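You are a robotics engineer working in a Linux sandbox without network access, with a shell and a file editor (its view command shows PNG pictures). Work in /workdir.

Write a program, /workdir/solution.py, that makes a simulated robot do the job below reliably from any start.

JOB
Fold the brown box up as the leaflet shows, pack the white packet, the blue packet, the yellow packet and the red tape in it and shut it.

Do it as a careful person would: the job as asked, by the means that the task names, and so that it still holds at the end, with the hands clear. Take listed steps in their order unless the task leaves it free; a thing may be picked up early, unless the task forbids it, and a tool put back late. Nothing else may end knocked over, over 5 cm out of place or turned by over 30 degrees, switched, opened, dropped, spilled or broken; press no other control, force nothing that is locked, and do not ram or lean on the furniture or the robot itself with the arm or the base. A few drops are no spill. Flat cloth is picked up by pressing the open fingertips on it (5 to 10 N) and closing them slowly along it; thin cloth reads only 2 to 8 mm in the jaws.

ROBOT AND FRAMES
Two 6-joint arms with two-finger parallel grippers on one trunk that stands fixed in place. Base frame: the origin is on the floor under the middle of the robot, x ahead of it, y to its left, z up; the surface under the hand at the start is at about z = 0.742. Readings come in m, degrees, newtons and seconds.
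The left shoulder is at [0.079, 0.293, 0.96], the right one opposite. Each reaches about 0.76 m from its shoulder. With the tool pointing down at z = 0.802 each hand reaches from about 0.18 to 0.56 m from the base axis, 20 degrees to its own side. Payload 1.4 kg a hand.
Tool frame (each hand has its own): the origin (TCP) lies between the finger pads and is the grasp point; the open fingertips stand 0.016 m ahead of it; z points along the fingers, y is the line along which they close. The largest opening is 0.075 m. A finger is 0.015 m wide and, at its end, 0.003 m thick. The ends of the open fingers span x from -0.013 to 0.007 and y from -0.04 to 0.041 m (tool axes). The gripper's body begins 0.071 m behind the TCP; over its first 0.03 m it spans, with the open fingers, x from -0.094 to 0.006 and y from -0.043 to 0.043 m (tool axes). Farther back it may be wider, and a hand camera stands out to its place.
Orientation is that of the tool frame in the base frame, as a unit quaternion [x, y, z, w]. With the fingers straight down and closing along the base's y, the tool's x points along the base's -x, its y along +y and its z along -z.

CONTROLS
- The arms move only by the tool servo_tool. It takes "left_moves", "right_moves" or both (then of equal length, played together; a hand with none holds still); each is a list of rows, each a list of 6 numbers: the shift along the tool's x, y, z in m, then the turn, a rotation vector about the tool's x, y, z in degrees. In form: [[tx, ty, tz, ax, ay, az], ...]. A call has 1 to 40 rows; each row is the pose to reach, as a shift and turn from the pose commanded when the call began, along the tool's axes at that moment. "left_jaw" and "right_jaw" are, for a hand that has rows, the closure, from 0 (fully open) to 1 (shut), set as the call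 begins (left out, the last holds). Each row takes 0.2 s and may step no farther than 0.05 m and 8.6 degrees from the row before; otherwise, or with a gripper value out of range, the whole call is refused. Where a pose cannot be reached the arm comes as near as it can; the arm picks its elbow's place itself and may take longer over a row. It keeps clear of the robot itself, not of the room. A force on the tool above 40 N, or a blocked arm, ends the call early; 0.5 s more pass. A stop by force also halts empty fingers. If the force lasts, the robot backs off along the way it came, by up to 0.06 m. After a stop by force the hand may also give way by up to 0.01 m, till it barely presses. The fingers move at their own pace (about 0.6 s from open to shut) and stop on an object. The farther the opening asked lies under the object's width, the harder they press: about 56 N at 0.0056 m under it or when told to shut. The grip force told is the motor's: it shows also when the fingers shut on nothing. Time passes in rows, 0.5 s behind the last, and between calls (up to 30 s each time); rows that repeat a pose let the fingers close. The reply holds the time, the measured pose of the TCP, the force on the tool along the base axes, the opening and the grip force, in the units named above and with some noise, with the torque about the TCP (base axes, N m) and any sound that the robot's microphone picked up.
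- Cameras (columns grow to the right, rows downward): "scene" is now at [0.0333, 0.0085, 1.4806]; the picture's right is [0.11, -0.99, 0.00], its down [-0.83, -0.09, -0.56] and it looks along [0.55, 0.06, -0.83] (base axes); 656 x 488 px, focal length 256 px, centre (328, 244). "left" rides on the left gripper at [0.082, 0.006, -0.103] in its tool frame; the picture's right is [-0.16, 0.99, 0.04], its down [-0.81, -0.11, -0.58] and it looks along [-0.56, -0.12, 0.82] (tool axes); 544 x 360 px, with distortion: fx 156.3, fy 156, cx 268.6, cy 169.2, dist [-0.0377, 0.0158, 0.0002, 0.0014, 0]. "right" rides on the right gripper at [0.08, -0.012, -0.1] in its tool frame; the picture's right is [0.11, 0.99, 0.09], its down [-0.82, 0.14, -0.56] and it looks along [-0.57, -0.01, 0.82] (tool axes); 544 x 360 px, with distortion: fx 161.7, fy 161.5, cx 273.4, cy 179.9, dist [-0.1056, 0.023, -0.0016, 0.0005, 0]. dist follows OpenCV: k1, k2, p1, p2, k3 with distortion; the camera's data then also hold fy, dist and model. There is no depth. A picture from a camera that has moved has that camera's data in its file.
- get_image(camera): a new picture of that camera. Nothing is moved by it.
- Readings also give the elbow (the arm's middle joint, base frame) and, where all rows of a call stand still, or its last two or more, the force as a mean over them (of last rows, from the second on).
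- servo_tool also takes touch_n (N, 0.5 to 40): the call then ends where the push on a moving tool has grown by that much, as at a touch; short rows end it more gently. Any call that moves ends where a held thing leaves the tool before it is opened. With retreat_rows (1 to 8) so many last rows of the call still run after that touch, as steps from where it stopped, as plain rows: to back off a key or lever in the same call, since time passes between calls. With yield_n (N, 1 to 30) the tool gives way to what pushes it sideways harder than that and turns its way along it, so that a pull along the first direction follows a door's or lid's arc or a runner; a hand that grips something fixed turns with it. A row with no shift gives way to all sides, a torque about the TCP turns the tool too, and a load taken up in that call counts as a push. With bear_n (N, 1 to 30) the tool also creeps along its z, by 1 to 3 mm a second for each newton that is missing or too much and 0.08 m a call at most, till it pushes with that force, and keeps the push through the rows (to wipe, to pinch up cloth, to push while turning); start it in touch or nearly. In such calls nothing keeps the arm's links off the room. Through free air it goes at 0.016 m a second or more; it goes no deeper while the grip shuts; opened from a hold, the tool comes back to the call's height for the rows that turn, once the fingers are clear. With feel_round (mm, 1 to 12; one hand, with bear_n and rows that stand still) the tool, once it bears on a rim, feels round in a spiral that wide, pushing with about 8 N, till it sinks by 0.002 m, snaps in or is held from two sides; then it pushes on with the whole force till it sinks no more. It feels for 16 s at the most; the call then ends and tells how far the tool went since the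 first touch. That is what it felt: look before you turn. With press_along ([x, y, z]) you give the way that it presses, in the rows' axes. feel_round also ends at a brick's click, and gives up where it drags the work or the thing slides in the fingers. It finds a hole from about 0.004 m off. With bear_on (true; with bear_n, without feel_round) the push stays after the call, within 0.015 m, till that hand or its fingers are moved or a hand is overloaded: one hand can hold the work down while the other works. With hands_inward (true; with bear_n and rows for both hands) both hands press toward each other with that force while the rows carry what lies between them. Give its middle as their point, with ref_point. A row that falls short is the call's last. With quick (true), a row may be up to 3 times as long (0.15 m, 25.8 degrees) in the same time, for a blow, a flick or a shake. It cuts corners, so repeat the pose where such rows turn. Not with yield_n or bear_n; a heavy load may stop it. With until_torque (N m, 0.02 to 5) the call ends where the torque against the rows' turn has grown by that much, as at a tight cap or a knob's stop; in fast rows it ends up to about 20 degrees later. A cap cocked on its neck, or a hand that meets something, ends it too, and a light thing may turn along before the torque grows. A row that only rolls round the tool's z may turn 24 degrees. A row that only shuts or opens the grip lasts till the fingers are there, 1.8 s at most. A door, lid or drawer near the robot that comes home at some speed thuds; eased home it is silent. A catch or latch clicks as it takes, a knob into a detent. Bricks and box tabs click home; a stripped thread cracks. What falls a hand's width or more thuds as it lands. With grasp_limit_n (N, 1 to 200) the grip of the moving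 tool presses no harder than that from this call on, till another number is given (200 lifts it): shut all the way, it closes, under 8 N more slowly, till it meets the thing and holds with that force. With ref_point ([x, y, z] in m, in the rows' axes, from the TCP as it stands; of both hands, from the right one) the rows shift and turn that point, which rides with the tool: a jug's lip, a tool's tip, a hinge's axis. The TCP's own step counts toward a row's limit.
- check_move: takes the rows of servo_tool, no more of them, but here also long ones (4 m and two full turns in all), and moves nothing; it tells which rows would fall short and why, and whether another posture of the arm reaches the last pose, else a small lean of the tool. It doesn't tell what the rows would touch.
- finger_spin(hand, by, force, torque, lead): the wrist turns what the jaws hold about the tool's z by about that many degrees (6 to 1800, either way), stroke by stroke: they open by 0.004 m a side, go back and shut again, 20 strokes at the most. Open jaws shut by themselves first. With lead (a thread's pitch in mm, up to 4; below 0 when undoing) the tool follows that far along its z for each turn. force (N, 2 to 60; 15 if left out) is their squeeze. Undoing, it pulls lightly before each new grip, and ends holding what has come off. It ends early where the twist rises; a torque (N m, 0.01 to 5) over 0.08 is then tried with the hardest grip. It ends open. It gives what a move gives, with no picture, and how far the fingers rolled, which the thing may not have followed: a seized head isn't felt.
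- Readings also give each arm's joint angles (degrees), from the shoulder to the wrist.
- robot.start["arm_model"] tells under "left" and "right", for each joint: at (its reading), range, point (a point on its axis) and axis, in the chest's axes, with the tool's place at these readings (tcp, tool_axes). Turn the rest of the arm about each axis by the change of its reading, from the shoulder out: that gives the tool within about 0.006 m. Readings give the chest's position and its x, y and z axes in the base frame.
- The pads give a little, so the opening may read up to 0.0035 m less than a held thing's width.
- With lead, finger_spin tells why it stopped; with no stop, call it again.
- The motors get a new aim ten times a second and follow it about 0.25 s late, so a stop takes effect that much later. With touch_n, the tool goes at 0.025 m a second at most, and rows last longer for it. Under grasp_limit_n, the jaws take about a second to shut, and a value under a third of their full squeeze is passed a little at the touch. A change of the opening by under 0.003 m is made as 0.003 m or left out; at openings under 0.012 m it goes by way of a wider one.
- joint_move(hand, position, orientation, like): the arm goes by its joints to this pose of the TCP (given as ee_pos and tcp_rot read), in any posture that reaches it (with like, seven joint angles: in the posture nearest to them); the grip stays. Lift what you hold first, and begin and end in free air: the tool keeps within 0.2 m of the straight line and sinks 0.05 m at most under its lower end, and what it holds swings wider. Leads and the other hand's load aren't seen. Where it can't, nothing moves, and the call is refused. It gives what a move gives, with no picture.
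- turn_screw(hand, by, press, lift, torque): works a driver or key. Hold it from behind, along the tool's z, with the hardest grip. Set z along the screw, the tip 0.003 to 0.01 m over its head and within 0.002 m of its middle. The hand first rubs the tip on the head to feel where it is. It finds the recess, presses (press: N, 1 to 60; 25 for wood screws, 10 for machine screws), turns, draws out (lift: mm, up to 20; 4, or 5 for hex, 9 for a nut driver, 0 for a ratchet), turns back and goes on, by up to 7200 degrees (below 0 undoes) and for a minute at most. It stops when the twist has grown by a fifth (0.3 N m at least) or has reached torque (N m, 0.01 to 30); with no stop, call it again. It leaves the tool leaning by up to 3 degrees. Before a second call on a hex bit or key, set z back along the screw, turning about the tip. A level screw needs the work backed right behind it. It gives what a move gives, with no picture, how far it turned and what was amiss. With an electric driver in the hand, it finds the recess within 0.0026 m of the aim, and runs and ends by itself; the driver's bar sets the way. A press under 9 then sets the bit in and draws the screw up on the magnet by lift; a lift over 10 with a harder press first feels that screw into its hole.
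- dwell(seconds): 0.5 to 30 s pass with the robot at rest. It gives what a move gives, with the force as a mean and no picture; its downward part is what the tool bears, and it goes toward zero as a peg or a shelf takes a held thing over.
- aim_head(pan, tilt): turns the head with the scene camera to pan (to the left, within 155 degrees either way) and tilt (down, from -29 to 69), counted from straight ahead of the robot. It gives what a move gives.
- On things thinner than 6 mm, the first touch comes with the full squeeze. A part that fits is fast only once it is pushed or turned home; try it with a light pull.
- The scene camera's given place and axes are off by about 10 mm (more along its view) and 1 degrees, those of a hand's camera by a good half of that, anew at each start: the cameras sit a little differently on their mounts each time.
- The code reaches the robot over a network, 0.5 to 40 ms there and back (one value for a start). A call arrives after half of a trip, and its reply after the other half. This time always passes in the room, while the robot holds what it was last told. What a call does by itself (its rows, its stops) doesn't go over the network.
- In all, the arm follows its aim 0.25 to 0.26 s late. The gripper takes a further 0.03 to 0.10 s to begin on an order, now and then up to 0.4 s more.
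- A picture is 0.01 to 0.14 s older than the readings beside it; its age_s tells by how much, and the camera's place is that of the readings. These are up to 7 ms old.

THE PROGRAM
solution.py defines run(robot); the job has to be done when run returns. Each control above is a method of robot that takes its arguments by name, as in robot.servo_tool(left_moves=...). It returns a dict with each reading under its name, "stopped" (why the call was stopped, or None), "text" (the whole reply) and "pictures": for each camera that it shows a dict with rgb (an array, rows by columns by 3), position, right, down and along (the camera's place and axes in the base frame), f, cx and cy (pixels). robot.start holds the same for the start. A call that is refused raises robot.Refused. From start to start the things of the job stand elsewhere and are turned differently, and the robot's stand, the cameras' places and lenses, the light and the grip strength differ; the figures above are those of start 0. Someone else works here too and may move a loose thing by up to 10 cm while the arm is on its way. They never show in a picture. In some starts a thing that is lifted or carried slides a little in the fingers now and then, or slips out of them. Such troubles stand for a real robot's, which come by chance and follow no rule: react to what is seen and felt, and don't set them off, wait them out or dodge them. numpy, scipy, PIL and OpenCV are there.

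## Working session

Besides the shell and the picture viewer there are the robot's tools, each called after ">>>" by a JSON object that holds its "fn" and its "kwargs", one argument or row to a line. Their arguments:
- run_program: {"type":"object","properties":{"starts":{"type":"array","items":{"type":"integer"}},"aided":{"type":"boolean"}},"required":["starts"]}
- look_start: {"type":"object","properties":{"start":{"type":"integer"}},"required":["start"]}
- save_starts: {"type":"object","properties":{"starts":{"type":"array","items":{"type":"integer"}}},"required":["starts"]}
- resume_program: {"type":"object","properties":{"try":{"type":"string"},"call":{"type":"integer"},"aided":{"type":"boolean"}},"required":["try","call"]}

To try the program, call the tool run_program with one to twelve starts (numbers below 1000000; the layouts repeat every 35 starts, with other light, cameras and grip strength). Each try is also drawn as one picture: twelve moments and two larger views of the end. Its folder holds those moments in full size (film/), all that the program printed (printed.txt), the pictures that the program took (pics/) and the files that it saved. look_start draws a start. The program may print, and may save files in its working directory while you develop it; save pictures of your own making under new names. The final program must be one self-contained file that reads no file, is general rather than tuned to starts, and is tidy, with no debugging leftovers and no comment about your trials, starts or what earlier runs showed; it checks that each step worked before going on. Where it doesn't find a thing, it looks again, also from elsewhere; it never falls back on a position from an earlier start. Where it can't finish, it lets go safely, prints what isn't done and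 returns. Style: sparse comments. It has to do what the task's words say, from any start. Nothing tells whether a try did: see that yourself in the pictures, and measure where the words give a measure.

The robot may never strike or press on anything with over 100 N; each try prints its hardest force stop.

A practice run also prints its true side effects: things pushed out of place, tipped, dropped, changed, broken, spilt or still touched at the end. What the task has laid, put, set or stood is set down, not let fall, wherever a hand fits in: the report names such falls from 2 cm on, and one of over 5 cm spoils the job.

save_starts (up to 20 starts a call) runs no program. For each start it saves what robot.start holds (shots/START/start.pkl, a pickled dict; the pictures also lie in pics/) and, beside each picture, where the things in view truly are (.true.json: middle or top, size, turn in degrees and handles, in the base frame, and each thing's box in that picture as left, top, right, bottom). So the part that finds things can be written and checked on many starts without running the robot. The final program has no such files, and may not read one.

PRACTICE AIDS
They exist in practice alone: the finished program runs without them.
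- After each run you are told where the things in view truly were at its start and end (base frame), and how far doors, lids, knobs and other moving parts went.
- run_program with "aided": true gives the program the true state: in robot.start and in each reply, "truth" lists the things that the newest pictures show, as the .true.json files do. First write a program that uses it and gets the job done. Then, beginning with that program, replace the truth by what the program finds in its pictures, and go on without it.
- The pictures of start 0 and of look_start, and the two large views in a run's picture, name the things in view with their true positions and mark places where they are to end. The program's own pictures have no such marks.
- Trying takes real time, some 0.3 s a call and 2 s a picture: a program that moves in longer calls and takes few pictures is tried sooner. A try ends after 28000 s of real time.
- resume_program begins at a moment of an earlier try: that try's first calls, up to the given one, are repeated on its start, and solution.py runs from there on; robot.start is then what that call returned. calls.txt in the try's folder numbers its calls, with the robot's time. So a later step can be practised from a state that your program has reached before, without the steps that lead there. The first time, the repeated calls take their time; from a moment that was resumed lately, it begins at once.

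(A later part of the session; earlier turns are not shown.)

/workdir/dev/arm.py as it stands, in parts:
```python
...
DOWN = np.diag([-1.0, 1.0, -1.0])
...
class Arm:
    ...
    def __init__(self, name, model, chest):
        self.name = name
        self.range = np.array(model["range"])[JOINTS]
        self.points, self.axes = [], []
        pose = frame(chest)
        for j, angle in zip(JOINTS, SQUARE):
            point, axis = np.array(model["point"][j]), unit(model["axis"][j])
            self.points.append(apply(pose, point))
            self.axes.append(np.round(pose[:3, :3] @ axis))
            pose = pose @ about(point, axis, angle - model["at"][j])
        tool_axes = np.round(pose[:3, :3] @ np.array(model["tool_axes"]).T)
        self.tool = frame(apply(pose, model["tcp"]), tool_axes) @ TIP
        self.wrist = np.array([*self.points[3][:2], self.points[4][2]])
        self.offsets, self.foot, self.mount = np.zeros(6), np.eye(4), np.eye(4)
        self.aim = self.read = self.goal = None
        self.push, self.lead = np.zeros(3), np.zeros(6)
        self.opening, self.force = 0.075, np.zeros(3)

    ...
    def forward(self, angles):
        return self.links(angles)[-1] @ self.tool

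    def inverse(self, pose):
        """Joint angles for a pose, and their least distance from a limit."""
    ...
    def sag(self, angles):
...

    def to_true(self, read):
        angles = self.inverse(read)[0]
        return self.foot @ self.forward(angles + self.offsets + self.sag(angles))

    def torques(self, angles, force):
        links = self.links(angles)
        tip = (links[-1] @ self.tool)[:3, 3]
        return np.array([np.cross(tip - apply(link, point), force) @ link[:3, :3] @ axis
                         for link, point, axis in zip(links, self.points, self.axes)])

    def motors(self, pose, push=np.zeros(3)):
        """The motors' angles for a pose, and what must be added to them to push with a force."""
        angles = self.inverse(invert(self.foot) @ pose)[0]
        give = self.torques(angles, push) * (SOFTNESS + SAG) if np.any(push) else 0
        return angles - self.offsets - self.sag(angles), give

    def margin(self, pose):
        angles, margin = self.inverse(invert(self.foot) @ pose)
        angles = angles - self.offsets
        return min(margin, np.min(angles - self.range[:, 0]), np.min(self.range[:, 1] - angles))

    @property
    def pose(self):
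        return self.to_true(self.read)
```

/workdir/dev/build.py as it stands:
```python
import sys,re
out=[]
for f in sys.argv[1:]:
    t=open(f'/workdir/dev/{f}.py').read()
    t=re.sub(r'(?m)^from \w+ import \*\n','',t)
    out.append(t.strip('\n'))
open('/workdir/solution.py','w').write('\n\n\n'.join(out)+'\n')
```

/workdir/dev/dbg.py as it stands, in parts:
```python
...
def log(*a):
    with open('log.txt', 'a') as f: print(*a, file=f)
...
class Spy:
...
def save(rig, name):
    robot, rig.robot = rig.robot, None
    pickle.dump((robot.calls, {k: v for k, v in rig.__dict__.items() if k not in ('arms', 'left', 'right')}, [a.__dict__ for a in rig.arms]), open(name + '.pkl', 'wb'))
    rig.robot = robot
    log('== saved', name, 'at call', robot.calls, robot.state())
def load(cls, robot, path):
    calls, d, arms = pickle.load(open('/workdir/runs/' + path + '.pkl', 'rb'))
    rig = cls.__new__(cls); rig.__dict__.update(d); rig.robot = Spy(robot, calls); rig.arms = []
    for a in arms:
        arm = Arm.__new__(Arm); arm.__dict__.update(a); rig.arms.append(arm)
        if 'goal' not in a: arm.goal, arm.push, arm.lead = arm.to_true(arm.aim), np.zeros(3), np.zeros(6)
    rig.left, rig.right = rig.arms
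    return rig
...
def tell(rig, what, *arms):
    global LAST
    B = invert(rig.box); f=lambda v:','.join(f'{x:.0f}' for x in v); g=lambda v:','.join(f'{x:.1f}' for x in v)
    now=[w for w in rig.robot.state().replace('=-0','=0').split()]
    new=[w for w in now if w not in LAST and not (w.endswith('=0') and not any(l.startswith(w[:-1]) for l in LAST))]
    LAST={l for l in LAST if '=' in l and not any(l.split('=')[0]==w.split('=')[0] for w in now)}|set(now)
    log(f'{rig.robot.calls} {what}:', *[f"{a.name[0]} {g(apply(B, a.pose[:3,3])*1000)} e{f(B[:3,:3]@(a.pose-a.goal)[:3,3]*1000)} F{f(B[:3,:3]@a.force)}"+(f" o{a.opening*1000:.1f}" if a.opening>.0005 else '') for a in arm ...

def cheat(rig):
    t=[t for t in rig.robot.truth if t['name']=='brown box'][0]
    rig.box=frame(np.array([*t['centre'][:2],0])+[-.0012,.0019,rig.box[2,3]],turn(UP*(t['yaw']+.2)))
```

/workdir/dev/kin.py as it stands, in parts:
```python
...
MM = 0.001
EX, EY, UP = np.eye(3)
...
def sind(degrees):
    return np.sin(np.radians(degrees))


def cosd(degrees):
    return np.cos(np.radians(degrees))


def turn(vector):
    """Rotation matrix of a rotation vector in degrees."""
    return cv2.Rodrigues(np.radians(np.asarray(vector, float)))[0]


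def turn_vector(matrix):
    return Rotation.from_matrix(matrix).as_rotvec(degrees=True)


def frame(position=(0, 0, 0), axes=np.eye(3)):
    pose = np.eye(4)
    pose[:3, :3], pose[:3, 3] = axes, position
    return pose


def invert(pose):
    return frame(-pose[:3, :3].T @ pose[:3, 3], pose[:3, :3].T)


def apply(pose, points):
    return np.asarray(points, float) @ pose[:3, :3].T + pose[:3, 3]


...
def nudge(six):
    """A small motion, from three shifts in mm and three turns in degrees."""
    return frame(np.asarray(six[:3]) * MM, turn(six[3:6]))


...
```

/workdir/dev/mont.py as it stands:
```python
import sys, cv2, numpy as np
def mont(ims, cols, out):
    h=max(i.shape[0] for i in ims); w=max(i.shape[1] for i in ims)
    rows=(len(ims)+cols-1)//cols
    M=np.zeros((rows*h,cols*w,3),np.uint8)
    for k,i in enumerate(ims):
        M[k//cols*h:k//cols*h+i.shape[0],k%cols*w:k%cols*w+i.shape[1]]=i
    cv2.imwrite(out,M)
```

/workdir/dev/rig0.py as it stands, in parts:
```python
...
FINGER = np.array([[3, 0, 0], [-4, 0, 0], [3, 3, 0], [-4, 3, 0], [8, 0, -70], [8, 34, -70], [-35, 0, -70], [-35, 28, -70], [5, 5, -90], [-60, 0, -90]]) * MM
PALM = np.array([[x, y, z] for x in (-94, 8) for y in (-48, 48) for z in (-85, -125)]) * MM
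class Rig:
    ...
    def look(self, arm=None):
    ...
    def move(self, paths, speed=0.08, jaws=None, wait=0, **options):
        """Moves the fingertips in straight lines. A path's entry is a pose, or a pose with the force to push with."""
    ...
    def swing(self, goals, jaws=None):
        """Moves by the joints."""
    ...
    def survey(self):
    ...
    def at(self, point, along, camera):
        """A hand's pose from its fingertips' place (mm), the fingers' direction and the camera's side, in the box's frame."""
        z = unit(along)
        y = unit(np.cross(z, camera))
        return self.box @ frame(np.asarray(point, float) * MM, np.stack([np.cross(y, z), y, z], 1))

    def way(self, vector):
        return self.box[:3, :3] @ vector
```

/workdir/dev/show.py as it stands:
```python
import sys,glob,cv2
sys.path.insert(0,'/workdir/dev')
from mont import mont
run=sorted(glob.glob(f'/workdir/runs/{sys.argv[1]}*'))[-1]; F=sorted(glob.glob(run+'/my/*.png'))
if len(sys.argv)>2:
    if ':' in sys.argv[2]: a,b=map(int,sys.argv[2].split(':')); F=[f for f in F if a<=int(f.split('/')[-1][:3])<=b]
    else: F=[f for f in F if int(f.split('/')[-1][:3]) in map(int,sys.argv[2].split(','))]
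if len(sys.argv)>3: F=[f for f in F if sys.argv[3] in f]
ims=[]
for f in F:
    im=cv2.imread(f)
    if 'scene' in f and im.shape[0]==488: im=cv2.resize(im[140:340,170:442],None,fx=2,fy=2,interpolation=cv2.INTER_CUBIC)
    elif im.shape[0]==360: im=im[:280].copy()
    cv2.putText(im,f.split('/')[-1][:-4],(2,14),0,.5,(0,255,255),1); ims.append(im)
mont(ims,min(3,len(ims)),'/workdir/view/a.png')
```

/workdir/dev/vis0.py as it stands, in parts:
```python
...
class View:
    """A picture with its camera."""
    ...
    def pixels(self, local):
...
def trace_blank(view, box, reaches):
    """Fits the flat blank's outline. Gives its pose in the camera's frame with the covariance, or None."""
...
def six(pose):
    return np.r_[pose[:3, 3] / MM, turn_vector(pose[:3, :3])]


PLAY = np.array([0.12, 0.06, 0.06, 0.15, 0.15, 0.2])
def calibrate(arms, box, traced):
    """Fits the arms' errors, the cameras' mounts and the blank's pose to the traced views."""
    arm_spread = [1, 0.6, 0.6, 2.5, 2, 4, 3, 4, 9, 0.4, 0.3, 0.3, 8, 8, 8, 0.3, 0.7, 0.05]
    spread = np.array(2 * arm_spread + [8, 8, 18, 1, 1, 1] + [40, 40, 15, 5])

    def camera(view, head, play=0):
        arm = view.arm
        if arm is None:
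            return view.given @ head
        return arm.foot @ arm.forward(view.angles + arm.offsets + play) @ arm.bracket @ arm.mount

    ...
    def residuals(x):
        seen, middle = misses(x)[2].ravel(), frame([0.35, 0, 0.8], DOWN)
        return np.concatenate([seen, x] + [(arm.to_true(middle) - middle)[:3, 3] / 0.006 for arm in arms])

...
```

>>> {"fn": "resume_program", "kwargs": {
  "try": "007_start21",
  "call": 34
}}

```text
start 21: the program ran to its end; ended at 82 s after 27 calls; force stops 0; side effects: none; picture: runs/017_start21/film.png
truly, at the start (base frame, m): brown box middle [0.386, -0.063, 0.75], turned 173.0 degrees; white packet middle [0.472, 0.172, 0.759], turned 78.0 degrees; brown box inside top [0.386, -0.065, 0.751], turned 173.0 degrees; blue packet middle [0.594, 0.135, 0.759], turned 65.0 degrees; yellow packet middle [0.4, 0.222, 0.758], turned -19.0 degrees; red tape middle [0.324, 0.18, 0.758], turned 21.0 degrees; brown box right side middle [0.27, -0.05, 0.75], turned to 0.0 degrees (shut 90.0, open 0.0); brown box right back ear middle [0.256, -0.171, 0.75], turned to 0.0 degrees (shut 90.0, open 0.0); brown box inner wall middle [0.407, 0.115, 0.75], turned to 0.0 degrees (shut 90.0, open 0.0); brown box wall top middle [0.404, 0.087, 0.75], turned to -0.0 degrees (shut 90.0, open 0.0); brown box right front ear middle [0.284, 0.072, 0.75], turned to -0.0 degrees (shut 90.0, open 0.0); brown box back wall middle [0.373, -0.185, 0.75], turned to -0.0 degrees (shut 90.0, open 0.0); brown box front wall middle [0.4, 0.058, 0.75], turned to -0.0 degrees (shut 90.0, open 0.0); small buffing wheel middle [0.301, 0.381, 0.755], turned -74.0 degrees; knurled nut middle [0.372, 0.382, 0.756], turned 108.0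 degrees; large buffing wheel middle [0.226, 0.389, 0.755], turned -97.0 degrees
truly, at the end (base frame, m): brown box middle [0.386, -0.063, 0.75], turned 173.0 degrees; brown box inside top [0.386, -0.065, 0.751], turned 173.0 degrees; brown box left side middle [0.503, -0.076, 0.75], turned to 0.0 degrees (shut 90.0, open 0.0); brown box front wall middle [0.4, 0.058, 0.75], turned to -0.0 degrees (shut 90.0, open 0.0); brown box wall top middle [0.404, 0.087, 0.75], turned to -0.0 degrees (shut 90.0, open 0.0); brown box right side middle [0.27, -0.05, 0.75], turned to 0.0 degrees (shut 90.0, open 0.0); brown box left front ear middle [0.517, 0.045, 0.75], turned to -0.0 degrees (shut 90.0, open 0.0); brown box back wall middle [0.373, -0.185, 0.75], turned to -0.0 degrees (shut 90.0, open 0.0); brown box inner wall middle [0.407, 0.115, 0.75], turned to 0.0 degrees (shut 90.0, open 0.0); brown box right front ear middle [0.284, 0.072, 0.75], turned to -0.0 degrees (shut 90.0, open 0.0); brown box left back ear middle [0.489, -0.197, 0.75], turned to 0.0 degrees (shut 90.0, open 0.0); brown box right back ear middle [0.256, -0.171, 0.75], turned to 0.0 degrees (shut 90.0, open 0.0); box leaflet middle [0.665, -0.13, 0.881], turned -91.0 degrees; brown box lid middle [0.359, -0.301, 0.75], turned to 0.0 degrees (shut 90.0, open 0.0); brown box left lid wing middle [0.465, -0.316, 0.75], turned to 0.0 degrees (shut 90.0, open 0.0); brown box right lid wing middle [0.252, -0.292, 0.75], turned to 0.0 degrees (shut 90.0, open 0.0)
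truly, parts that move: brown box right side turns from 90 (shut) to 0 (open) degrees: 0 at the start, 0 to 0 on the way, 0 at the end; brown box right back ear turns from 90 (shut) to 0 (open) degrees: 0 at the start, 0 to 0 on the way, 0 at the end; brown box inner wall turns from 90 (shut) to 0 (open) degrees: 0 at the start, 0 to 0 on the way, 0 at the end; brown box wall top turns from 90 (shut) to 0 (open) degrees: -0 at the start, -0 to -0 on the way, -0 at the end; brown box right front ear turns from 90 (shut) to 0 (open) degrees: -0 at the start, -0 to -0 on the way, -0 at the end; brown box back wall turns from 90 (shut) to 0 (open) degrees: -0 at the start, -0 to -0 on the way, -0 at the end; brown box front wall turns from 90 (shut) to 0 (open) degrees: -0 at the start, -0 to -0 on the way, -0 at the end; brown box lid flap turns from 90 (shut) to 0 (open) degrees: 0 at the start, 0 to 0 on the way, 0 at the end
```

```bash
cd /workdir; cat $(ls -d runs/* | tail -1)/log.txt | cut -c1-250
```

```text
r (0, 0) [ 44.  41.  85.  48.  88. -38.] err [-2.1  2.5 -0.5] [ 0.1  0.2 -0. ] sd [0.8 0.4 0.3 0.1 0.1 0.1] 0.18
r (-50, 0) [ 39.  49.  71.  54.  88. -43.] err [-2.9  4.  -0.5] [0.3 0.1 0.2] sd [0.7 0.4 0.5 0.  0.1 0.1] 0.19
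r (-70, 0) [ 37.  53.  64.  57.  88. -45.] err [-5.4  2.4 -0.1] [0.3 0.1 0. ] sd [0.7 0.5 0.7 0.  0.1 0.1] 0.19
r (-80, 0) [ 36.  55.  60.  59.  88. -46.] err [-7.4  1.6  0.6] [ 0.3  0.  -0. ] sd [0.7 0.5 0.8 0.  0.1 0.1] 0.19
r (-90, 0) [ 35.  57.  56.  61.  88. -46.] err [-8.6  1.6  0.9] [0.4 0.1 0. ] sd [0.6 0.5 0.7 0.1 0.1 0. ] 0.18
r (-100, 0) [ 34.  60.  51.  63.  88. -47.] err [-10.9   0.1   1. ] [ 0.4  0.3 -0.1] sd [0.4 0.4 0.5 0.1 0.1 0. ] 0.19
r (-115, 0) [ 33.  64.  43.  67.  88. -48.] err [-14.   -1.6   1.7] [ 0.4  0.2 -0.2] sd [0.3 0.4 0.5 0.1 0.1 0. ] 0.19
r (-130, 15) [ 36.  52.  67.  44.  99. -47.] err [-4.1  0.2 -0.9] [ 0.3  0.2 -0.1] sd [0.2 0.5 0.4 0.1 0.1 0. ] 0.44
r (-130, 30) [ 40.  44.  88.  21. 110. -46.] err [-1.2  1.7 -3.9] [0.8 0.3 0.3] sd [0.2 0.9 0.9 0.2 0.1 0.1] 0.66
(-170, 30) none
(0, 0) none
l (-130, 30) [ 46.  63.  53.  42. 110. -54.] err [-2.5 -2.8 -0.4] [-0.3  0.3 -0.1] sd [0.2 1.1 0.4 0.2 0.  0. ] 0.54
  # 61 servo_tool None ['left hand out of reach, approached as far as the arm can: row 6 (row 6: joint 4 at its end (1 is at the shoulder); short by 0.021 m and 4.0 degrees)']
```

```bash
cd /workdir/dev; python3 - <<'E'
import re
s=open('arm.py').read()
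s=s.replace("""        self.offsets, self.foot, self.mount = np.zeros(6), np.eye(4), np.eye(4)
""","""        self.offsets, self.foot, self.mount = np.zeros(6), np.eye(4), np.eye(4)
        self.shift, self.fade = np.zeros(3), 57
""")
open('arm.py','w').write(s)
E
cat > t8.py <<'E'
from dbg import *
import json,glob,sys
np.set_printoptions(precision=2)
def gather(start,runs):
    class F: pass
    F.start=pickle.load(open(f'../shots/{start}/start.pkl','rb'))
    rig=Rig(F)
    t=[x for x in json.load(open(f'../shots/{start}/pics/000_scene.true.json')) if x['name']=='brown box'][0]
    box=frame(t['centre'],turn(UP*t['yaw']))
    views=[]
    for run in runs:
      for f in sorted(glob.glob(f'../runs/{run}/pics/*t.json')):
        if run[:3]=='007' and int(f.split('/')[-1][:3])>100: continue
        if run!=runs[0] and '/000' in f: continue
        R=rig.right if 'right' in f else rig.left
        j=json.load(open(f)); j['rgb']=cv2.imread(f[:-4]+'png')[:,:,::-1]
        v=View(j); v.arm=R; q=R.inverse(v.given@invert(R.bracket))[0]; v.q=q; v.angles=q+R.sag(q); v.f=f
        for body in (PALM, FINGER + EY * .075 / 2, (FINGER + EY * .075 / 2) * [1, -1, 1]):
            cv2.fillConvexPoly(v.hidden, cv2.convexHull(v.pixels(apply(invert(R.bracket), body)).astype(np.int32)), 1)
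        v.hidden = cv2.dilate(v.hidden, np.ones((15, 15), np.uint8))
        views.append(v)
    for reaches in ((30, 25, 16, 10, 6, 3, 2), (16,12, 6, 3, 2, 2)):
        traced = [(view, trace_blank(rig.place(view), box, reaches)) for view in views]
        traced=[t for t in traced if t[1]]
        _, box, misses, x = calibrate(rig.arms, box, traced)
    return rig,box,traced,t
if __name__=='__main__':
  D={}
  for start,runs in ((21,['007_start21','016_start21','017_start21']),(0,['005_start0']),(4,['005_start4']),(23,['005_start23'])):
    rig,box,traced,t=gather(start,runs)
    for v,_ in traced: v.rgb=v.hidden=None
    D[start]=(rig.arms,box,traced,t)
    print(start,len(traced),[sorted(int(v.q[2]) for v,_ in traced if v.arm is a)[:6] for a in rig.arms])
  pickle.dump(D,open('cal4.pkl','wb'))
E
OMP_NUM_THREADS=1 python3 t8.py
cat > t9.py <<'E'
from dbg import *
np.set_printoptions(precision=2)
D=pickle.load(open('cal4.pkl','rb'))
def fit(arms,box,traced,b0,rot,play=PLAY):
    arm_spread = [1, 0.6, 0.6, 3, 2, 4, 3, 4, 9, 0.4, 0.3, 0.3, 20, 20, 20, 0.5, 0.7, 0.05]
    spread = np.array(2 * arm_spread + [40, 40, 15, 5])
    def camera(view, play=0):
        arm = view.arm
        f=min(1,(view.q[2]-13.8)/b0)
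        p=arm.foot @ arm.forward(view.angles + arm.offsets + play)
        return frame(arm.shift*f)@p @ arm.bracket @ arm.mount
    weights = []
    for a in arms: a.shift=np.zeros(3)
    for view, (_, doubt) in traced:
        still = camera(view)
        moves = np.array([six(invert(camera(view, play)) @ still) for play in np.diag(play)])
        weights.append(np.linalg.cholesky(np.linalg.inv(doubt*.25 + moves.T @ moves)).T)
    def misses(x):
        x = x * spread
        for arm, part in zip(arms, (x[:18], x[18:36])):
            foot = frame(arm.points[0] - 0.03 * UP)
            arm.offsets, arm.mount = part[:6], nudge(part[6:12]); arm.shift=part[12:15]*MM
            arm.foot = foot @ nudge(np.r_[0,0,0,part[15:] + [ 0, -0.9, 0]]) @ invert(foot)
        place =box @ nudge([*x[36:39], 0, 0, x[39]])
        return place, np.array([weight @ six(invert(camera(view)) @ place @ invert(seen)) for weight, (view, (seen, _)) in zip(weights, traced)])
    r=least_squares(lambda x:np.r_[misses(x)[1].ravel(),x,(misses(x)[0][:3,3]-T)/.001] ,np.zeros(40))
    place,m=misses(r.x)
    return [round((m[[v.arm is a for v,_ in traced]]**2).sum(),1) for a in arms], r.x*spread
for s,(arms,box,traced,t) in D.items():
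    T=np.array(t['centre'])
    for b0 in (1,40,50,57,65,75):
        c,x=fit(arms,box,traced,b0,0); print(s,b0,c,end=' | ')
        if b0==57: keep=x
    print('\n',keep[:18],'\n',keep[18:36])
E
OMP_NUM_THREADS=1 python3 t9.py
```

```text
Traceback (most recent call last):
  File "/workdir/dev/t8.py", line 30, in <module>
    rig,box,traced,t=gather(start,runs)
                     ~~~~~~^^^^^^^^^^^^
  File "/workdir/dev/t8.py", line 8, in gather
    t=[x for x in json.load(open(f'../shots/{start}/pics/000_scene.true.json')) if x['name']=='brown box'][0]
                                                                                   ~^^^^^^^^
TypeError: string indices must be integers, not 'str'
Traceback (most recent call last):
  File "/workdir/dev/t9.py", line 3, in <module>
    D=pickle.load(open('cal4.pkl','rb'))
                  ~~~~^^^^^^^^^^^^^^^^^
FileNotFoundError: [Errno 2] No such file or directory: 'cal4.pkl'
```

```bash
cd /workdir/dev; sed -i "s/000_scene.true.json')) if/000_scene.true.json'))['things'] if/" t8.py; export OMP_NUM_THREADS=1; time python3 t8.py && time python3 t9.py
```

```text
21 37 [[48, 53, 57, 63, 92, 94], [42, 44, 51, 51, 51, 51]]
0 34 [[34, 36, 40, 40, 46, 55], [60, 69, 71, 85, 85, 87]]
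4 34 [[47, 52, 54, 57, 60, 62], [59, 74, 81, 83, 111, 113]]
23 34 [[40, 51, 58, 65, 65, 67], [69, 86, 86, 91, 118, 119]]
21 1 [np.float64(45.9), np.float64(492.3)] | 21 40 [np.float64(48.6), np.float64(300.2)] | 21 50 [np.float64(59.2), np.float64(129.7)] | 21 57 [np.float64(76.3), np.float64(92.9)] | 21 65 [np.float64(88.2), np.float64(128.2)] | 21 75 [np.float64(94.1), np.float64(203.1)] | 
 [ 0.28 -0.53 -0.24 -2.65 -2.22 -1.59 -0.49 -5.67 13.37  0.25  0.12  0.13 -3.49  8.34  1.37 -0.08  0.63 -0.  ] 
 [-0.42 -0.79 -0.21  5.94  1.17 -1.27  5.37 -6.24  0.76 -0.13  0.15 -0.03 24.51  6.09 -6.62 -0.47  0.63 -0.  ]
0 1 [np.float64(84.2), np.float64(42.8)] | 0 40 [np.float64(82.3), np.float64(42.8)] | 0 50 [np.float64(82.4), np.float64(43.0)] | 0 57 [np.float64(82.5), np.float64(44.7)] | 0 65 [np.float64(82.6), np.float64(47.7)] | 0 75 [np.float64(85.6), np.float64(53.4)] | 
 [ 0.27 -0.25  0.13 -1.44  0.09 -4.91  0.7   0.43 -6.33  0.09  0.02  0.03 -1.9   0.17 -1.21  0.06  0.06 -0.  ] 
 [ 0.18 -0.52  0.06  0.07  1.78 -0.55 -1.16  2.02 13.55  0.08 -0.13 -0.06  0.55  5.69 -1.47 -0.13  0.3   0.  ]
4 1 [np.float64(74.6), np.float64(109.3)] | 4 40 [np.float64(76.8), np.float64(109.2)] | 4 50 [np.float64(77.0), np.float64(107.4)] | 4 57 [np.float64(75.6), np.float64(105.9)] | 4 65 [np.float64(75.8), np.float64(107.9)] | 4 75 [np.float64(78.1), np.float64(114.1)] | 
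 [ 0.34  0.09  0.13 -1.37  0.16 -5.42 -1.83 -5.87 -8.16 -0.63  0.    0.09 -0.08  0.62 -1.27  0.11 -0.5  -0.  ] 
 [ -0.06  -0.48  -0.03  -0.11   1.59  -3.65  -1.69   2.19 -12.99  -0.29  -0.29  -0.25  -2.     8.9    0.42  -0.17   0.64  -0.  ]
23 1 [np.float64(66.2), np.float64(100.8)] | 23 40 [np.float64(74.8), np.float64(100.8)] | 23 50 [np.float64(75.1), np.float64(100.8)] | 23 57 [np.float64(74.3), np.float64(101.1)] | 23 65 [np.float64(73.0), np.float64(103.4)] | 23 75 [np.float64(72.3), np.float64(107.9)] | 
 [ 0.67  0.03 -0.59 -1.65 -0.55 -1.68 -4.2   0.37 -2.7  -0.44  0.11  0.24  1.07  3.19 -1.13 -0.13  0.15 -0.  ] 
 [-0.51 -0.1   0.44  0.33  0.9  -2.45  2.72  2.16 -0.63 -0.18  0.12  0.02  4.38  4.94  0.42 -0.3  -0.12 -0.  ]
real	0m28.146s
user	0m28.038s
sys	0m0.076s

real	0m55.964s
user	0m55.922s
sys	0m0.028s
```

```bash
cd /workdir/dev; python3 - <<'E'
s=open('arm.py').read()
s=s.replace("        self.shift, self.fade = np.zeros(3), 57\n","        self.shift = np.zeros(3)\n")
a=s.index("    def to_true(self, read):"); b=s.index("    def torques(")
s=s[:a]+'''    def base(self, angles):
        """The readings' error as a whole. Its shift dwindles as the arm gets straight."""
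        outward = abs(self.shift @ turn(angles[0] * self.axes[0])[:, 0]) / MM
        return frame(self.shift * min(1, 0.415 * max(angles[2] - 14, 1) / max(outward, 0.1))) @ self.foot

    def to_true(self, read):
        angles = self.inverse(read)[0]
        return self.base(angles) @ self.forward(angles + self.offsets + self.sag(angles))

    def solve(self, pose):
        """The links' true angles for a pose, and their distance from a limit."""
        angles = self.inverse(frame(-self.shift) @ pose)[0]
        for _ in range(2):
            angles, margin = self.inverse(invert(self.base(angles)) @ pose)
        read = angles - self.offsets
        return angles, min(margin, np.min(read - self.range[:, 0]), np.min(self.range[:, 1] - read))

'''+s[b:]
s=s.replace("angles = self.inverse(invert(self.foot) @ pose)[0]\n        give","angles = self.solve(pose)[0]\n        give")
a=s.index("    def margin("); b=s.index("    @property")
s=s[:a]+s[b:]
open('arm.py','w').write(s)
s=open('vis0.py').read()
s=s.replace("arm_spread = [1, 0.6, 0.6, 2.5, 2, 4, 3, 4, 9, 0.4, 0.3, 0.3, 8, 8, 8, 0.3, 0.7, 0.05]","arm_spread = [0.6, 0.6, 0.5, 3, 2, 4, 3, 4, 9, 0.4, 0.3, 0.3, 20, 20, 10, 0.3, 0.6, 0.05]")
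s=s.replace("return arm.foot @ arm.forward(view.angles","return arm.base(view.angles) @ arm.forward(view.angles")
s=s.replace("""            arm.offsets, arm.mount = part[:6], nudge(part[6:12])
            arm.foot = foot @ nudge(part[12:] + [0, 0, 0, 0, -0.9, 0]) @ invert(foot)""","""            arm.offsets, arm.mount, arm.shift = part[:6], nudge(part[6:12]), part[12:15] * MM
            arm.foot = foot @ frame(axes=turn(part[15:] - 0.65 * EY)) @ invert(foot)""")
s=s.replace("""        seen, middle = misses(x)[2].ravel(), frame([0.35, 0, 0.8], DOWN)
        return np.concatenate([seen, x] + [(arm.to_true(middle) - middle)[:3, 3] / 0.006 for arm in arms])""","""        seen, homes = misses(x)[2].ravel(), [frame([0.35, arm.points[0][1], 0.85], DOWN) for arm in arms]
        return np.concatenate([seen, x] + [(arm.to_true(home) - home)[:3, 3] / 0.006 for arm, home in zip(arms, homes)])""")
open('vis0.py','w').write(s)
E
cat > x2.py <<'E'
from dbg import *
def pad(rig, point, inward, lean, jaw, camera):
    inward=np.asarray(inward,float)
    n=cosd(lean)*inward+sind(lean)*UP
    return rig.at(np.asarray(point,float)+n*jaw*500, sind(lean)*inward-cosd(lean)*UP, camera)
def fing(rig,a,s):
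    B=invert(rig.box)@a.pose
    log('      finger',apply(B,[0,s*a.opening/2,0])*1000)
def run(robot):
    rig=Rig(Spy(robot)); rig.survey(); save(rig,'survey')
    L,R=rig.arms
    hold=lambda z: rig.at([-60,-80,z],[0,.6,-.8],EX)
    rig.swing({L:hold(60)},{L:0}); rig.move({L:hold(10)}); tell(rig,'over',L); rig.move({L:[hold(2),(hold(2),-18*UP)]},speed=.04); tell(rig,'hold',L)
    jaw=.07
    for lean,f,top in ((4,4,20),(10,4,20),(10,6,90)):
        P=lambda x,z: pad(rig,[x,35,z],EX,lean,jaw,EY)
        s=np.sign((invert(rig.box)@P(0,0))[0,1])*-1
        rig.swing({R:P(-149,25)},{R:jaw}); rig.move({R:P(-149,6)}); rig.move({R:(P(-149,-1),-2*UP)},speed=.03,wait=1); tell(rig,f'down {lean} {f}',R); fing(rig,R,s); rig.look(R)
        for g in (2,4,6):
            rig.move({R:(P(-143,-1),rig.way([g,0,-2]))},speed=.03); tell(rig,f'in{g}',R); fing(rig,R,s)
        for a in (0,5,10,20,35,50,70,90):
            if a>top: break
            rig.move({R:(P(-91.5-51*cosd(a),-1+51*sind(a)),rig.way([f*cosd(a),0,-f*sind(a)])*min(1,(95-a)/50))},speed=.03); tell(rig,f'up{a}',R); fing(rig,R,s)
        rig.look(R)
        rig.move({R:[P(-150,min(30,51*sind(top))),P(-150,25)]}); tell(rig,'off',R)
E
python3 build.py kin arm vis0 rig0 dbg x2
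```

```text
(no output)
```

>>> {"fn": "run_program", "kwargs": {
  "starts": [21],
  "aided": true
}}

```text
start 21: the program ran to its end; ended at 104 s after 80 calls; force stops 0; side effects: kit box is still touched; picture: runs/018_start21/film.png
truly, at the start (base frame, m): brown box middle [0.386, -0.063, 0.75], turned 173.0 degrees; white packet middle [0.472, 0.172, 0.759], turned 78.0 degrees; brown box inside top [0.386, -0.065, 0.751], turned 173.0 degrees; blue packet middle [0.594, 0.135, 0.759], turned 65.0 degrees; yellow packet middle [0.4, 0.222, 0.758], turned -19.0 degrees; red tape middle [0.324, 0.18, 0.758], turned 21.0 degrees; brown box right side middle [0.27, -0.05, 0.75], turned to 0.0 degrees (shut 90.0, open 0.0); brown box right back ear middle [0.256, -0.171, 0.75], turned to 0.0 degrees (shut 90.0, open 0.0); brown box inner wall middle [0.407, 0.115, 0.75], turned to 0.0 degrees (shut 90.0, open 0.0); brown box wall top middle [0.404, 0.087, 0.75], turned to -0.0 degrees (shut 90.0, open 0.0); brown box right front ear middle [0.284, 0.072, 0.75], turned to -0.0 degrees (shut 90.0, open 0.0); brown box back wall middle [0.373, -0.185, 0.75], turned to -0.0 degrees (shut 90.0, open 0.0); brown box front wall middle [0.4, 0.058, 0.75], turned to -0.0 degrees (shut 90.0, open 0.0); small buffing wheel middle [0.301, 0.381, 0.755], turned -74.0 degrees; knurled nut middle [0.372, 0.382, 0.756], turned 108.0 degrees; large buffing wheel middle [0.226, 0.389, 0.755], turned -97.0 degrees
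truly, at the end (base frame, m): brown box middle [0.372, -0.048, 0.75], turned 163.0 degrees; white packet middle [0.472, 0.172, 0.759], turned 78.0 degrees; brown box inside top [0.371, -0.05, 0.751], turned 163.0 degrees; blue packet middle [0.594, 0.135, 0.759], turned 65.0 degrees; yellow packet middle [0.4, 0.222, 0.758], turned -19.0 degrees; red tape middle [0.323, 0.185, 0.758], turned 25.0 degrees; brown box left side middle [0.484, -0.082, 0.75], turned to 0.0 degrees (shut 90.0, open 0.0); brown box front wall middle [0.407, 0.069, 0.75], turned to 0.0 degrees (shut 90.0, open 0.0); brown box left front ear middle [0.519, 0.035, 0.75], turned to 0.0 degrees (shut 90.0, open 0.0); brown box wall top middle [0.416, 0.096, 0.75], turned to 0.0 degrees (shut 90.0, open 0.0); brown box left back ear middle [0.448, -0.199, 0.75], turned to 0.0 degrees (shut 90.0, open 0.0); brown box inner wall middle [0.424, 0.124, 0.75], turned to 0.0 degrees (shut 90.0, open 0.0); box leaflet middle [0.665, -0.13, 0.881], turned -91.0 degrees; brown box back wall middle [0.336, -0.165, 0.75], turned to 0.0 degrees (shut 90.0, open 0.0); brown box right front ear middle [0.296, 0.103, 0.75], turned to 0.0 degrees (shut 90.0, open 0.0); brown box right side middle [0.26, -0.014, 0.75], turned to 0.0 degrees (shut 90.0, open 0.0)
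truly, parts that move: brown box right side turns from 90 (shut) to 0 (open) degrees: 0 at the start, 0 to 0 on the way, 0 at the end; brown box right back ear turns from 90 (shut) to 0 (open) degrees: 0 at the start, 0 to 0 on the way, 0 at the end; brown box inner wall turns from 90 (shut) to 0 (open) degrees: 0 at the start, 0 to 0 on the way, 0 at the end; brown box wall top turns from 90 (shut) to 0 (open) degrees: -0 at the start, -0 to -0 on the way, 0 at the end; brown box right front ear turns from 90 (shut) to 0 (open) degrees: -0 at the start, -0 to -0 on the way, 0 at the end; brown box back wall turns from 90 (shut) to 0 (open) degrees: -0 at the start, -0 to -0 on the way, 0 at the end; brown box front wall turns from 90 (shut) to 0 (open) degrees: -0 at the start, -0 to -0 on the way, 0 at the end; brown box right lid wing turns from 90 (shut) to 0 (open) degrees: 0 at the start, 0 to 0 on the way, 0 at the end
```

```bash
cd /workdir; cat $(ls -d runs/* | tail -1)/log.txt | cut -c1-200; python3 dev/show.py 018 35:200
```

```text
survey 15 1.4729854300355767 
 [-0.4 -0.4 -0.2 -3.  -2.3 -1.5  0.  -5.7 13.2  0.3  0.2  0.1 -9.9  3.5  1.4  0.   0.3  0. ] 
 [ 0.1 -0.7  0.1  5.7  1.1 -1.4  4.7 -7.5  0.2  0.1  0.1 -0.1 25.2  2.  -5.4 -0.4  0.1  0. ] 
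 [-2.7 11.9 -1.7 -0.8  0.3  0.3] [386.6 -66.1 749.9] [  0.    0.  173.3]
== saved survey at call 34 box386,-63,750/173/0 Rw=0 flap=0 lid=0
36 over: l -58.3,-78.9,9.4 e2,1,-1 F0,0,1 | box386,-63,750/173/0
37 hold: l -57.5,-81.0,-0.9 e3,-1,-3 F-1,-1,20 |
40 down 4 4: r -112.6,35.4,1.4 e1,0,-0 F2,1,5 o69.9 |
      finger [-147.5   35.4   -1.3]
42 in2: r -108.8,34.4,2.3 e-1,-1,1 F-6,-1,1 o70.2 |
      finger [-143.8   34.5   -0.3]
43 in4: r -108.1,34.5,1.7 e0,-1,0 F-7,-2,2 o70.5 |
      finger [-143.2   34.5   -0.7]
44 in6: r -104.0,35.5,1.1 e4,0,-0 F-3,1,0 o70.5 | box384,-61,750/172/0
      finger [-139.1   35.7   -1.9]
45 up0: r -104.7,36.3,2.5 e3,1,1 F-6,-1,-1 o70.2 |
      finger [-139.6   36.5   -0.4]
46 up5: r -104.5,36.4,3.6 e3,1,-2 F-2,2,-2 o70.2 | Ls=1
      finger [-139.4   36.6    0.6]
47 up10: r -103.2,37.1,4.7 e4,2,-6 F-3,-0,-1 o70.2 | box383,-60,750/171/0 Ls=2
      finger [-138.2   37.2    1.6]
48 up20: r -100.6,38.0,8.0 e4,3,-11 F-8,-2,-3 o70.5 | box381,-59,750/170/0 Ls=4
      finger [-135.7   38.2    4.9]
50 off: r -113.6,33.5,27.8 e1,-2,0 F-5,-3,-1 o69.9 | box381,-58,750/170/0 Ls=1
53 down 10 4: r -112.8,34.4,7.4 e2,-1,2 F-1,-2,4 o69.9 |
      finger [-147.2   34.3    1.4]
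55 in2: r -109.0,34.1,6.2 e-1,-1,1 F1,1,2 o70.2 |
      finger [-143.6   34.1    0.3]
56 in4: r -100.2,32.8,8.1 e8,-2,3 F-8,-2,2 o70.2 |
      finger [-134.6   33.     1.1]
57 in6: r -98.4,32.9,7.4 e10,-2,2 F-0,4,3 o70.5 |
      finger [-132.9   33.1    0.1]
58 up0: r -99.7,33.4,8.3 e8,-2,3 F-2,0,0 o70.2 |
      finger [-134.1   33.6    1.3]
59 up5: r -99.6,33.3,9.9 e8,-2,0 F2,2,-1 o70.2 | Ls=3
      finger [-133.9   33.5    2.8]
60 up10: r -99.4,33.3,11.0 e8,-2,-3 F-2,-1,-1 o70.2 |
      finger [-133.8   33.5    3.9]
61 up20: r -97.4,34.7,11.6 e8,-0,-11 F-4,-1,-2 o70.2 | box380,-57,750/169/0 Ls=4
      finger [-131.7   35.     4.4]
63 off: r -116.1,31.8,29.7 e-1,-3,-1 F3,1,1 o69.9 | Ls=1
66 down 10 6: r -112.7,33.5,7.0 e2,-2,2 F-1,-2,3 o69.9 |
      finger [-147.2   33.4    1.1]
68 in2: r -108.8,33.4,6.9 e-0,-2,2 F-3,-0,2 o70.2 |
      finger [-143.4   33.5    0.9]
69 in4: r -98.2,33.4,8.0 e10,-2,3 F-7,-1,2 o70.2 |
      finger [-132.6   33.6    1. ]
70 in6: r -96.8,33.4,8.0 e12,-2,3 F-5,-1,2 o70.5 |
      finger [-131.3   33.7    0.8]
71 up0: r -95.6,34.0,8.3 e12,-1,3 F-4,-1,-0 o70.5 | box379,-56,750/169/0
      finger [-130.1   34.4    1. ]
72 up5: r -90.9,36.8,10.1 e17,2,1 F1,4,-2 o70.5 | box376,-53,750/166/0 Ls=2
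      finger [-125.3   37.2    2. ]
73 up10: r -90.9,36.4,11.5 e16,1,-2 F-5,0,-1 o70.5 | Ls=3
      finger [-125.2   36.9    3.5]
74 up20: r -86.9,38.2,12.2 e18,3,-10 F-8,-4,-1 o70.2 | box373,-50,750/164/0 Ls=2
      finger [-121.    38.6    3.9]
75 up35: r -84.1,39.7,15.7 e15,5,-19 F2,4,-2 o70.2 | box372,-48,750/163/0 Ls=8
      finger [-118.2   40.3    7.4]
76 up50: r -84.0,40.3,18.5 e6,5,-26 F-2,2,-3 o70.5 | Ls=11
      finger [-118.4   40.7   10.9]
77 up70: r -67.0,36.4,42.8 e8,1,-10 F-3,-2,0 o69.9 | Ls=0
      finger [-101.2   36.5   35.7]
78 up90: r -56.2,35.4,52.8 e1,0,-3 F-4,-2,-0 o69.9 |
      finger [-90.6  35.3  46.7]
80 off: r -118.1,32.4,31.8 e-3,-3,1 F-3,-2,-1 o69.9 |
```

View /workdir/view/a.png

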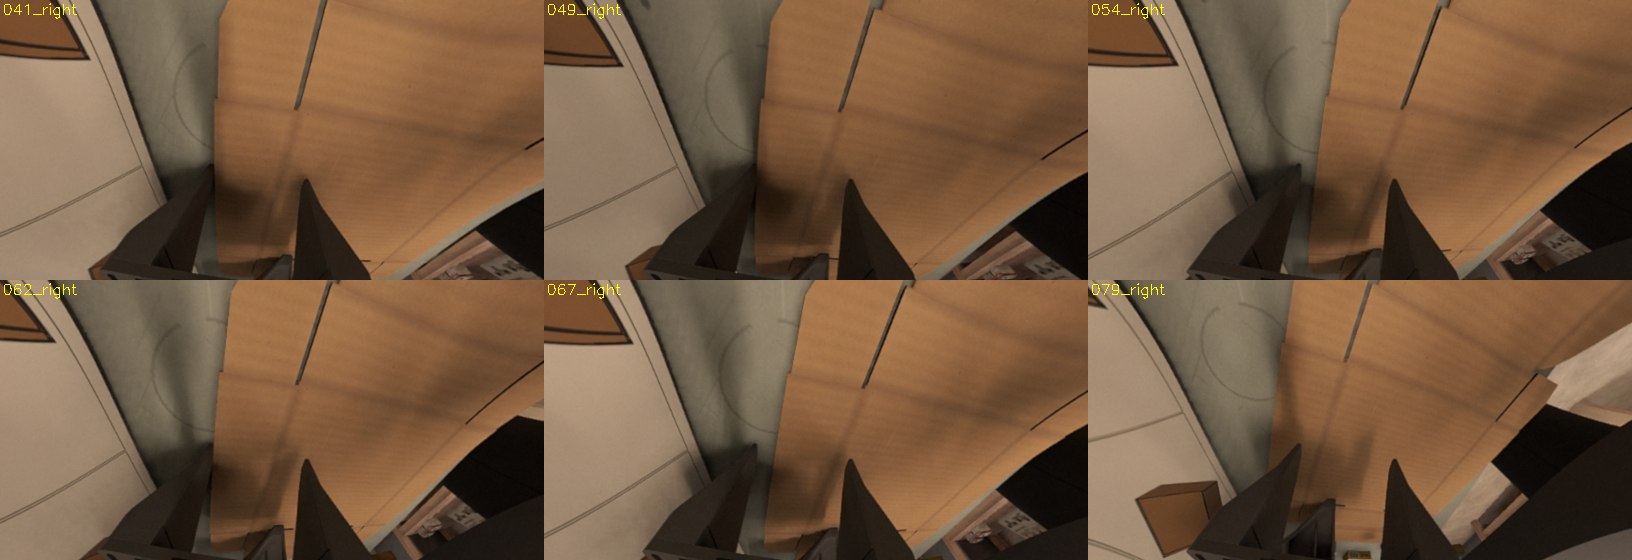

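```bash
cd /workdir/dev; sed -i 's/+\[-.0012,.0019,rig.box\[2,3\]\]/+[.0006,-.0031,rig.box[2,3]]/' dbg.py; cat > x2.py <<'E'
from dbg import *
def fing(rig,a):
    B=invert(rig.box)@a.pose
    log('      fingers',apply(B,[[0,a.opening/2,0],[0,-a.opening/2,0]]).ravel()*1000, 'rot err',turn_vector(a.goal[:3,:3].T@a.pose[:3,:3]))
def run(robot):
    rig = load(Rig, robot, '018_start21/survey')
    L,R=rig.arms
    def P(x,z,tilt,jaw):
        n=np.array([-cosd(tilt),0,sind(tilt)])
        return rig.at(np.array([x,20,z])+n*jaw*500,[-sind(tilt),0,-cosd(tilt)],EY)
    xi=-84
    rig.swing({R:P(xi+5,25,-3,.069)},{R:.069}); rig.move({R:P(xi+5,7,-3,.069)}); rig.move({R:(P(xi+5,1.5,-3,.069),-3*UP)},speed=.03,wait=1); tell(rig,'down',R); fing(rig,R)
    rig.move({R:(P(xi+5,1.5,-3,.069),-3*UP)},jaws={R:.060},wait=1); tell(rig,'near',R); fing(rig,R)
    rig.move({R:(P(xi+5,1.5,-3,.069),-20*UP)},wait=1); tell(rig,'press',R); fing(rig,R)
    r=rig.move({R:(P(xi+5,1.5,-3,.069),-20*UP)},jaws={R:0},grasp_limit_n=9,wait=1); tell(rig,'pinch',R); fing(rig,R); log(r['right_grip_force'])
    rig.look(R)
    for t in (0,5,10,20,30,45):
        r=rig.move({R:(P(xi,1.5,t,R.opening),-20*UP)}); tell(rig,f'tilt{t}',R); fing(rig,R); log(r['right_grip_force'],r['right_ft_torque'])
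    rig.look(R)
    rig.move({R:P(xi,3,45,R.opening)},jaws={R:.075}); tell(rig,'open',R)
    rig.move({R:P(xi,40,45,R.opening)}); tell(rig,'off',R);rig.look(R)
    rig.robot.dwell(seconds=20); tell(rig,'later',R)
E
python3 build.py kin arm vis0 rig0 dbg x2
```

```text
(no output)
```

>>> {"fn": "resume_program", "kwargs": {
  "try": "018_start21",
  "call": 34,
  "aided": true
}}

```text
start 21: the program ran to its end; ended at 98 s after 18 calls; force stops 0; side effects: none; picture: runs/019_start21/film.png
truly, at the start (base frame, m): brown box middle [0.386, -0.063, 0.75], turned 173.0 degrees; white packet middle [0.472, 0.172, 0.759], turned 78.0 degrees; brown box inside top [0.386, -0.065, 0.751], turned 173.0 degrees; blue packet middle [0.594, 0.135, 0.759], turned 65.0 degrees; yellow packet middle [0.4, 0.222, 0.758], turned -19.0 degrees; red tape middle [0.324, 0.18, 0.758], turned 21.0 degrees; brown box right side middle [0.27, -0.05, 0.75], turned to 0.0 degrees (shut 90.0, open 0.0); brown box right back ear middle [0.256, -0.171, 0.75], turned to 0.0 degrees (shut 90.0, open 0.0); brown box inner wall middle [0.407, 0.115, 0.75], turned to 0.0 degrees (shut 90.0, open 0.0); brown box wall top middle [0.404, 0.087, 0.75], turned to -0.0 degrees (shut 90.0, open 0.0); brown box right front ear middle [0.284, 0.072, 0.75], turned to -0.0 degrees (shut 90.0, open 0.0); brown box back wall middle [0.373, -0.185, 0.75], turned to -0.0 degrees (shut 90.0, open 0.0); brown box front wall middle [0.4, 0.058, 0.75], turned to -0.0 degrees (shut 90.0, open 0.0); small buffing wheel middle [0.301, 0.381, 0.755], turned -74.0 degrees; knurled nut middle [0.372, 0.382, 0.756], turned 108.0 degrees; large buffing wheel middle [0.226, 0.389, 0.755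], turned -97.0 degrees
truly, at the end (base frame, m): brown box middle [0.365, -0.056, 0.75], turned 174.0 degrees; white packet middle [0.472, 0.172, 0.759], turned 78.0 degrees; brown box inside top [0.365, -0.058, 0.751], turned 174.0 degrees; blue packet middle [0.594, 0.135, 0.759], turned 65.0 degrees; yellow packet middle [0.4, 0.222, 0.758], turned -19.0 degrees; red tape middle [0.322, 0.183, 0.758], turned 20.0 degrees; brown box left side middle [0.482, -0.069, 0.75], turned to 0.0 degrees (shut 90.0, open 0.0); brown box left back ear middle [0.469, -0.19, 0.75], turned to 0.4 degrees (shut 90.0, open 0.0); brown box left front ear middle [0.495, 0.053, 0.75], turned to 0.1 degrees (shut 90.0, open 0.0); brown box back wall middle [0.352, -0.178, 0.75], turned to -0.0 degrees (shut 90.0, open 0.0); box leaflet middle [0.665, -0.13, 0.881], turned -91.0 degrees; brown box front wall middle [0.378, 0.065, 0.75], turned to 0.0 degrees (shut 90.0, open 0.0); brown box wall top middle [0.381, 0.094, 0.75], turned to 0.0 degrees (shut 90.0, open 0.0); brown box left lid wing middle [0.446, -0.309, 0.75], turned to 0.0 degrees (shut 90.0, open 0.0); brown box inner wall middle [0.384, 0.122, 0.75], turned to -0.0 degrees (shut 90.0, open 0.0); brown box right side middle [0.249, -0.044, 0.75], turned to 0.0 degrees (shut 90.0, open 0.0)
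truly, parts that move: brown box right side turns from 90 (shut) to 0 (open) degrees: 0 at the start, 0 to 0 on the way, 0 at the end; brown box right back ear turns from 90 (shut) to 0 (open) degrees: 0 at the start, 0 to 0 on the way, 0 at the end; brown box inner wall turns from 90 (shut) to 0 (open) degrees: 0 at the start, 0 to 0 on the way, -0 at the end; brown box wall top turns from 90 (shut) to 0 (open) degrees: -0 at the start, -0 to -0 on the way, 0 at the end; brown box right front ear turns from 90 (shut) to 0 (open) degrees: -0 at the start, -0 to -0 on the way, -0 at the end; brown box back wall turns from 90 (shut) to 0 (open) degrees: -0 at the start, -0 to -0 on the way, -0 at the end; brown box front wall turns from 90 (shut) to 0 (open) degrees: -0 at the start, -0 to -0 on the way, 0 at the end; brown box right lid wing turns from 90 (shut) to 0 (open) degrees: 0 at the start, 0 to 0 on the way, 0 at the end
```

```bash
cd /workdir; cat > dev/last.sh <<'E'
cd /workdir; d=$(ls -d runs/* | tail -1); cat $d/log.txt | cut -c1-220; tail -5 $d/printed.txt; python3 dev/show.py $(basename $d) $@
E
bash dev/last.sh
```

```text
37 down: r -110.7,18.1,3.2 e3,-2,3 F2,1,4 o68.9 | box386,-63,750/173/0
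      fingers [ -76.3   18.1    5.1 -145.1   18.1    1.2] rot err [-0.2 -0.  -0. ]
38 near: r -113.5,17.8,2.9 e-0,-2,3 F0,-2,6 o59.8 | box385,-63,750/174/0
      fingers [ -83.6   17.8    4.3 -143.3   17.8    1.5] rot err [ 0.3 -0.1 -0. ]
39 press: r -113.2,18.2,-2.5 e0,-2,-2 F5,1,22 o59.5 |
      fingers [ -83.5   18.2   -1.1 -142.9   18.2   -4. ] rot err [ 0.2 -0.1  0. ]
40 pinch: r -122.8,17.2,-3.3 e-9,-3,-3 F-1,-1,21 o36.7 |
      fingers [-104.5   17.3   -3.2 -141.2   17.1   -3.4] rot err [ 2.7  0.2 -0.3]
6.4
42 tilt0: r -105.0,17.0,-3.4 e-3,-3,-5 F2,1,18 | box386,-63,750/174/0
      fingers [-105.    17.    -3.4 -105.    17.    -3.4] rot err [ 0.9 -0.4 -0.2]
30.6 [-0.08, 0.08, 0.04]
43 tilt5: r -100.3,18.0,-3.1 e-16,-2,-5 F-3,2,18 |
      fingers [-100.3   18.    -3.1 -100.3   18.    -3.1] rot err [ 3.  -1.1 -0. ]
31.1 [-0.14, -0.02, -0.04]
44 tilt10: r -99.2,17.9,-2.9 e-15,-2,-4 F-3,0,16 | box386,-63,750/173/0
      fingers [-99.2  17.9  -2.9 -99.2  17.9  -2.9] rot err [ 2.5 -1.  -0.1]
30.8 [-0.11, 0.06, -0.01]
45 tilt20: r -97.3,17.8,-3.0 e-13,-2,-5 F-7,-1,13 |
      fingers [-97.3  17.8  -3.  -97.3  17.8  -3. ] rot err [ 1.9 -1.5  0.6]
30.8 [-0.11, 0.0, 0.04]
46 tilt30: r -94.5,18.8,-4.5 e-11,-1,-6 F-7,-1,13 | box385,-63,750/173/0
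      fingers [-94.5  18.8  -4.5 -94.5  18.8  -4.5] rot err [ 0.7 -1.7  1.2]
31.1 [-0.14, -0.12, -0.03]
47 tilt45: r -90.5,17.1,-6.2 e-7,-3,-8 F-6,-0,16 | box382,-62,750/174/0
      fingers [-90.5  17.1  -6.2 -90.5  17.1  -6.2] rot err [-0.9 -1.9  1.2]
31.0 [-0.13, -0.14, 0.04]
49 open: r -106.9,13.9,32.5 e-23,-6,30 F-1,-1,6 o74.4 | box371,-56,750/174/0
50 off: r -110.4,20.9,66.3 e-0,1,-0 F-0,-1,-1 o74.9 | box365,-56,750/174/0
52 later: r -110.4,20.9,66.3 e-0,1,-0 F-0,-1,-1 o74.9 |
```

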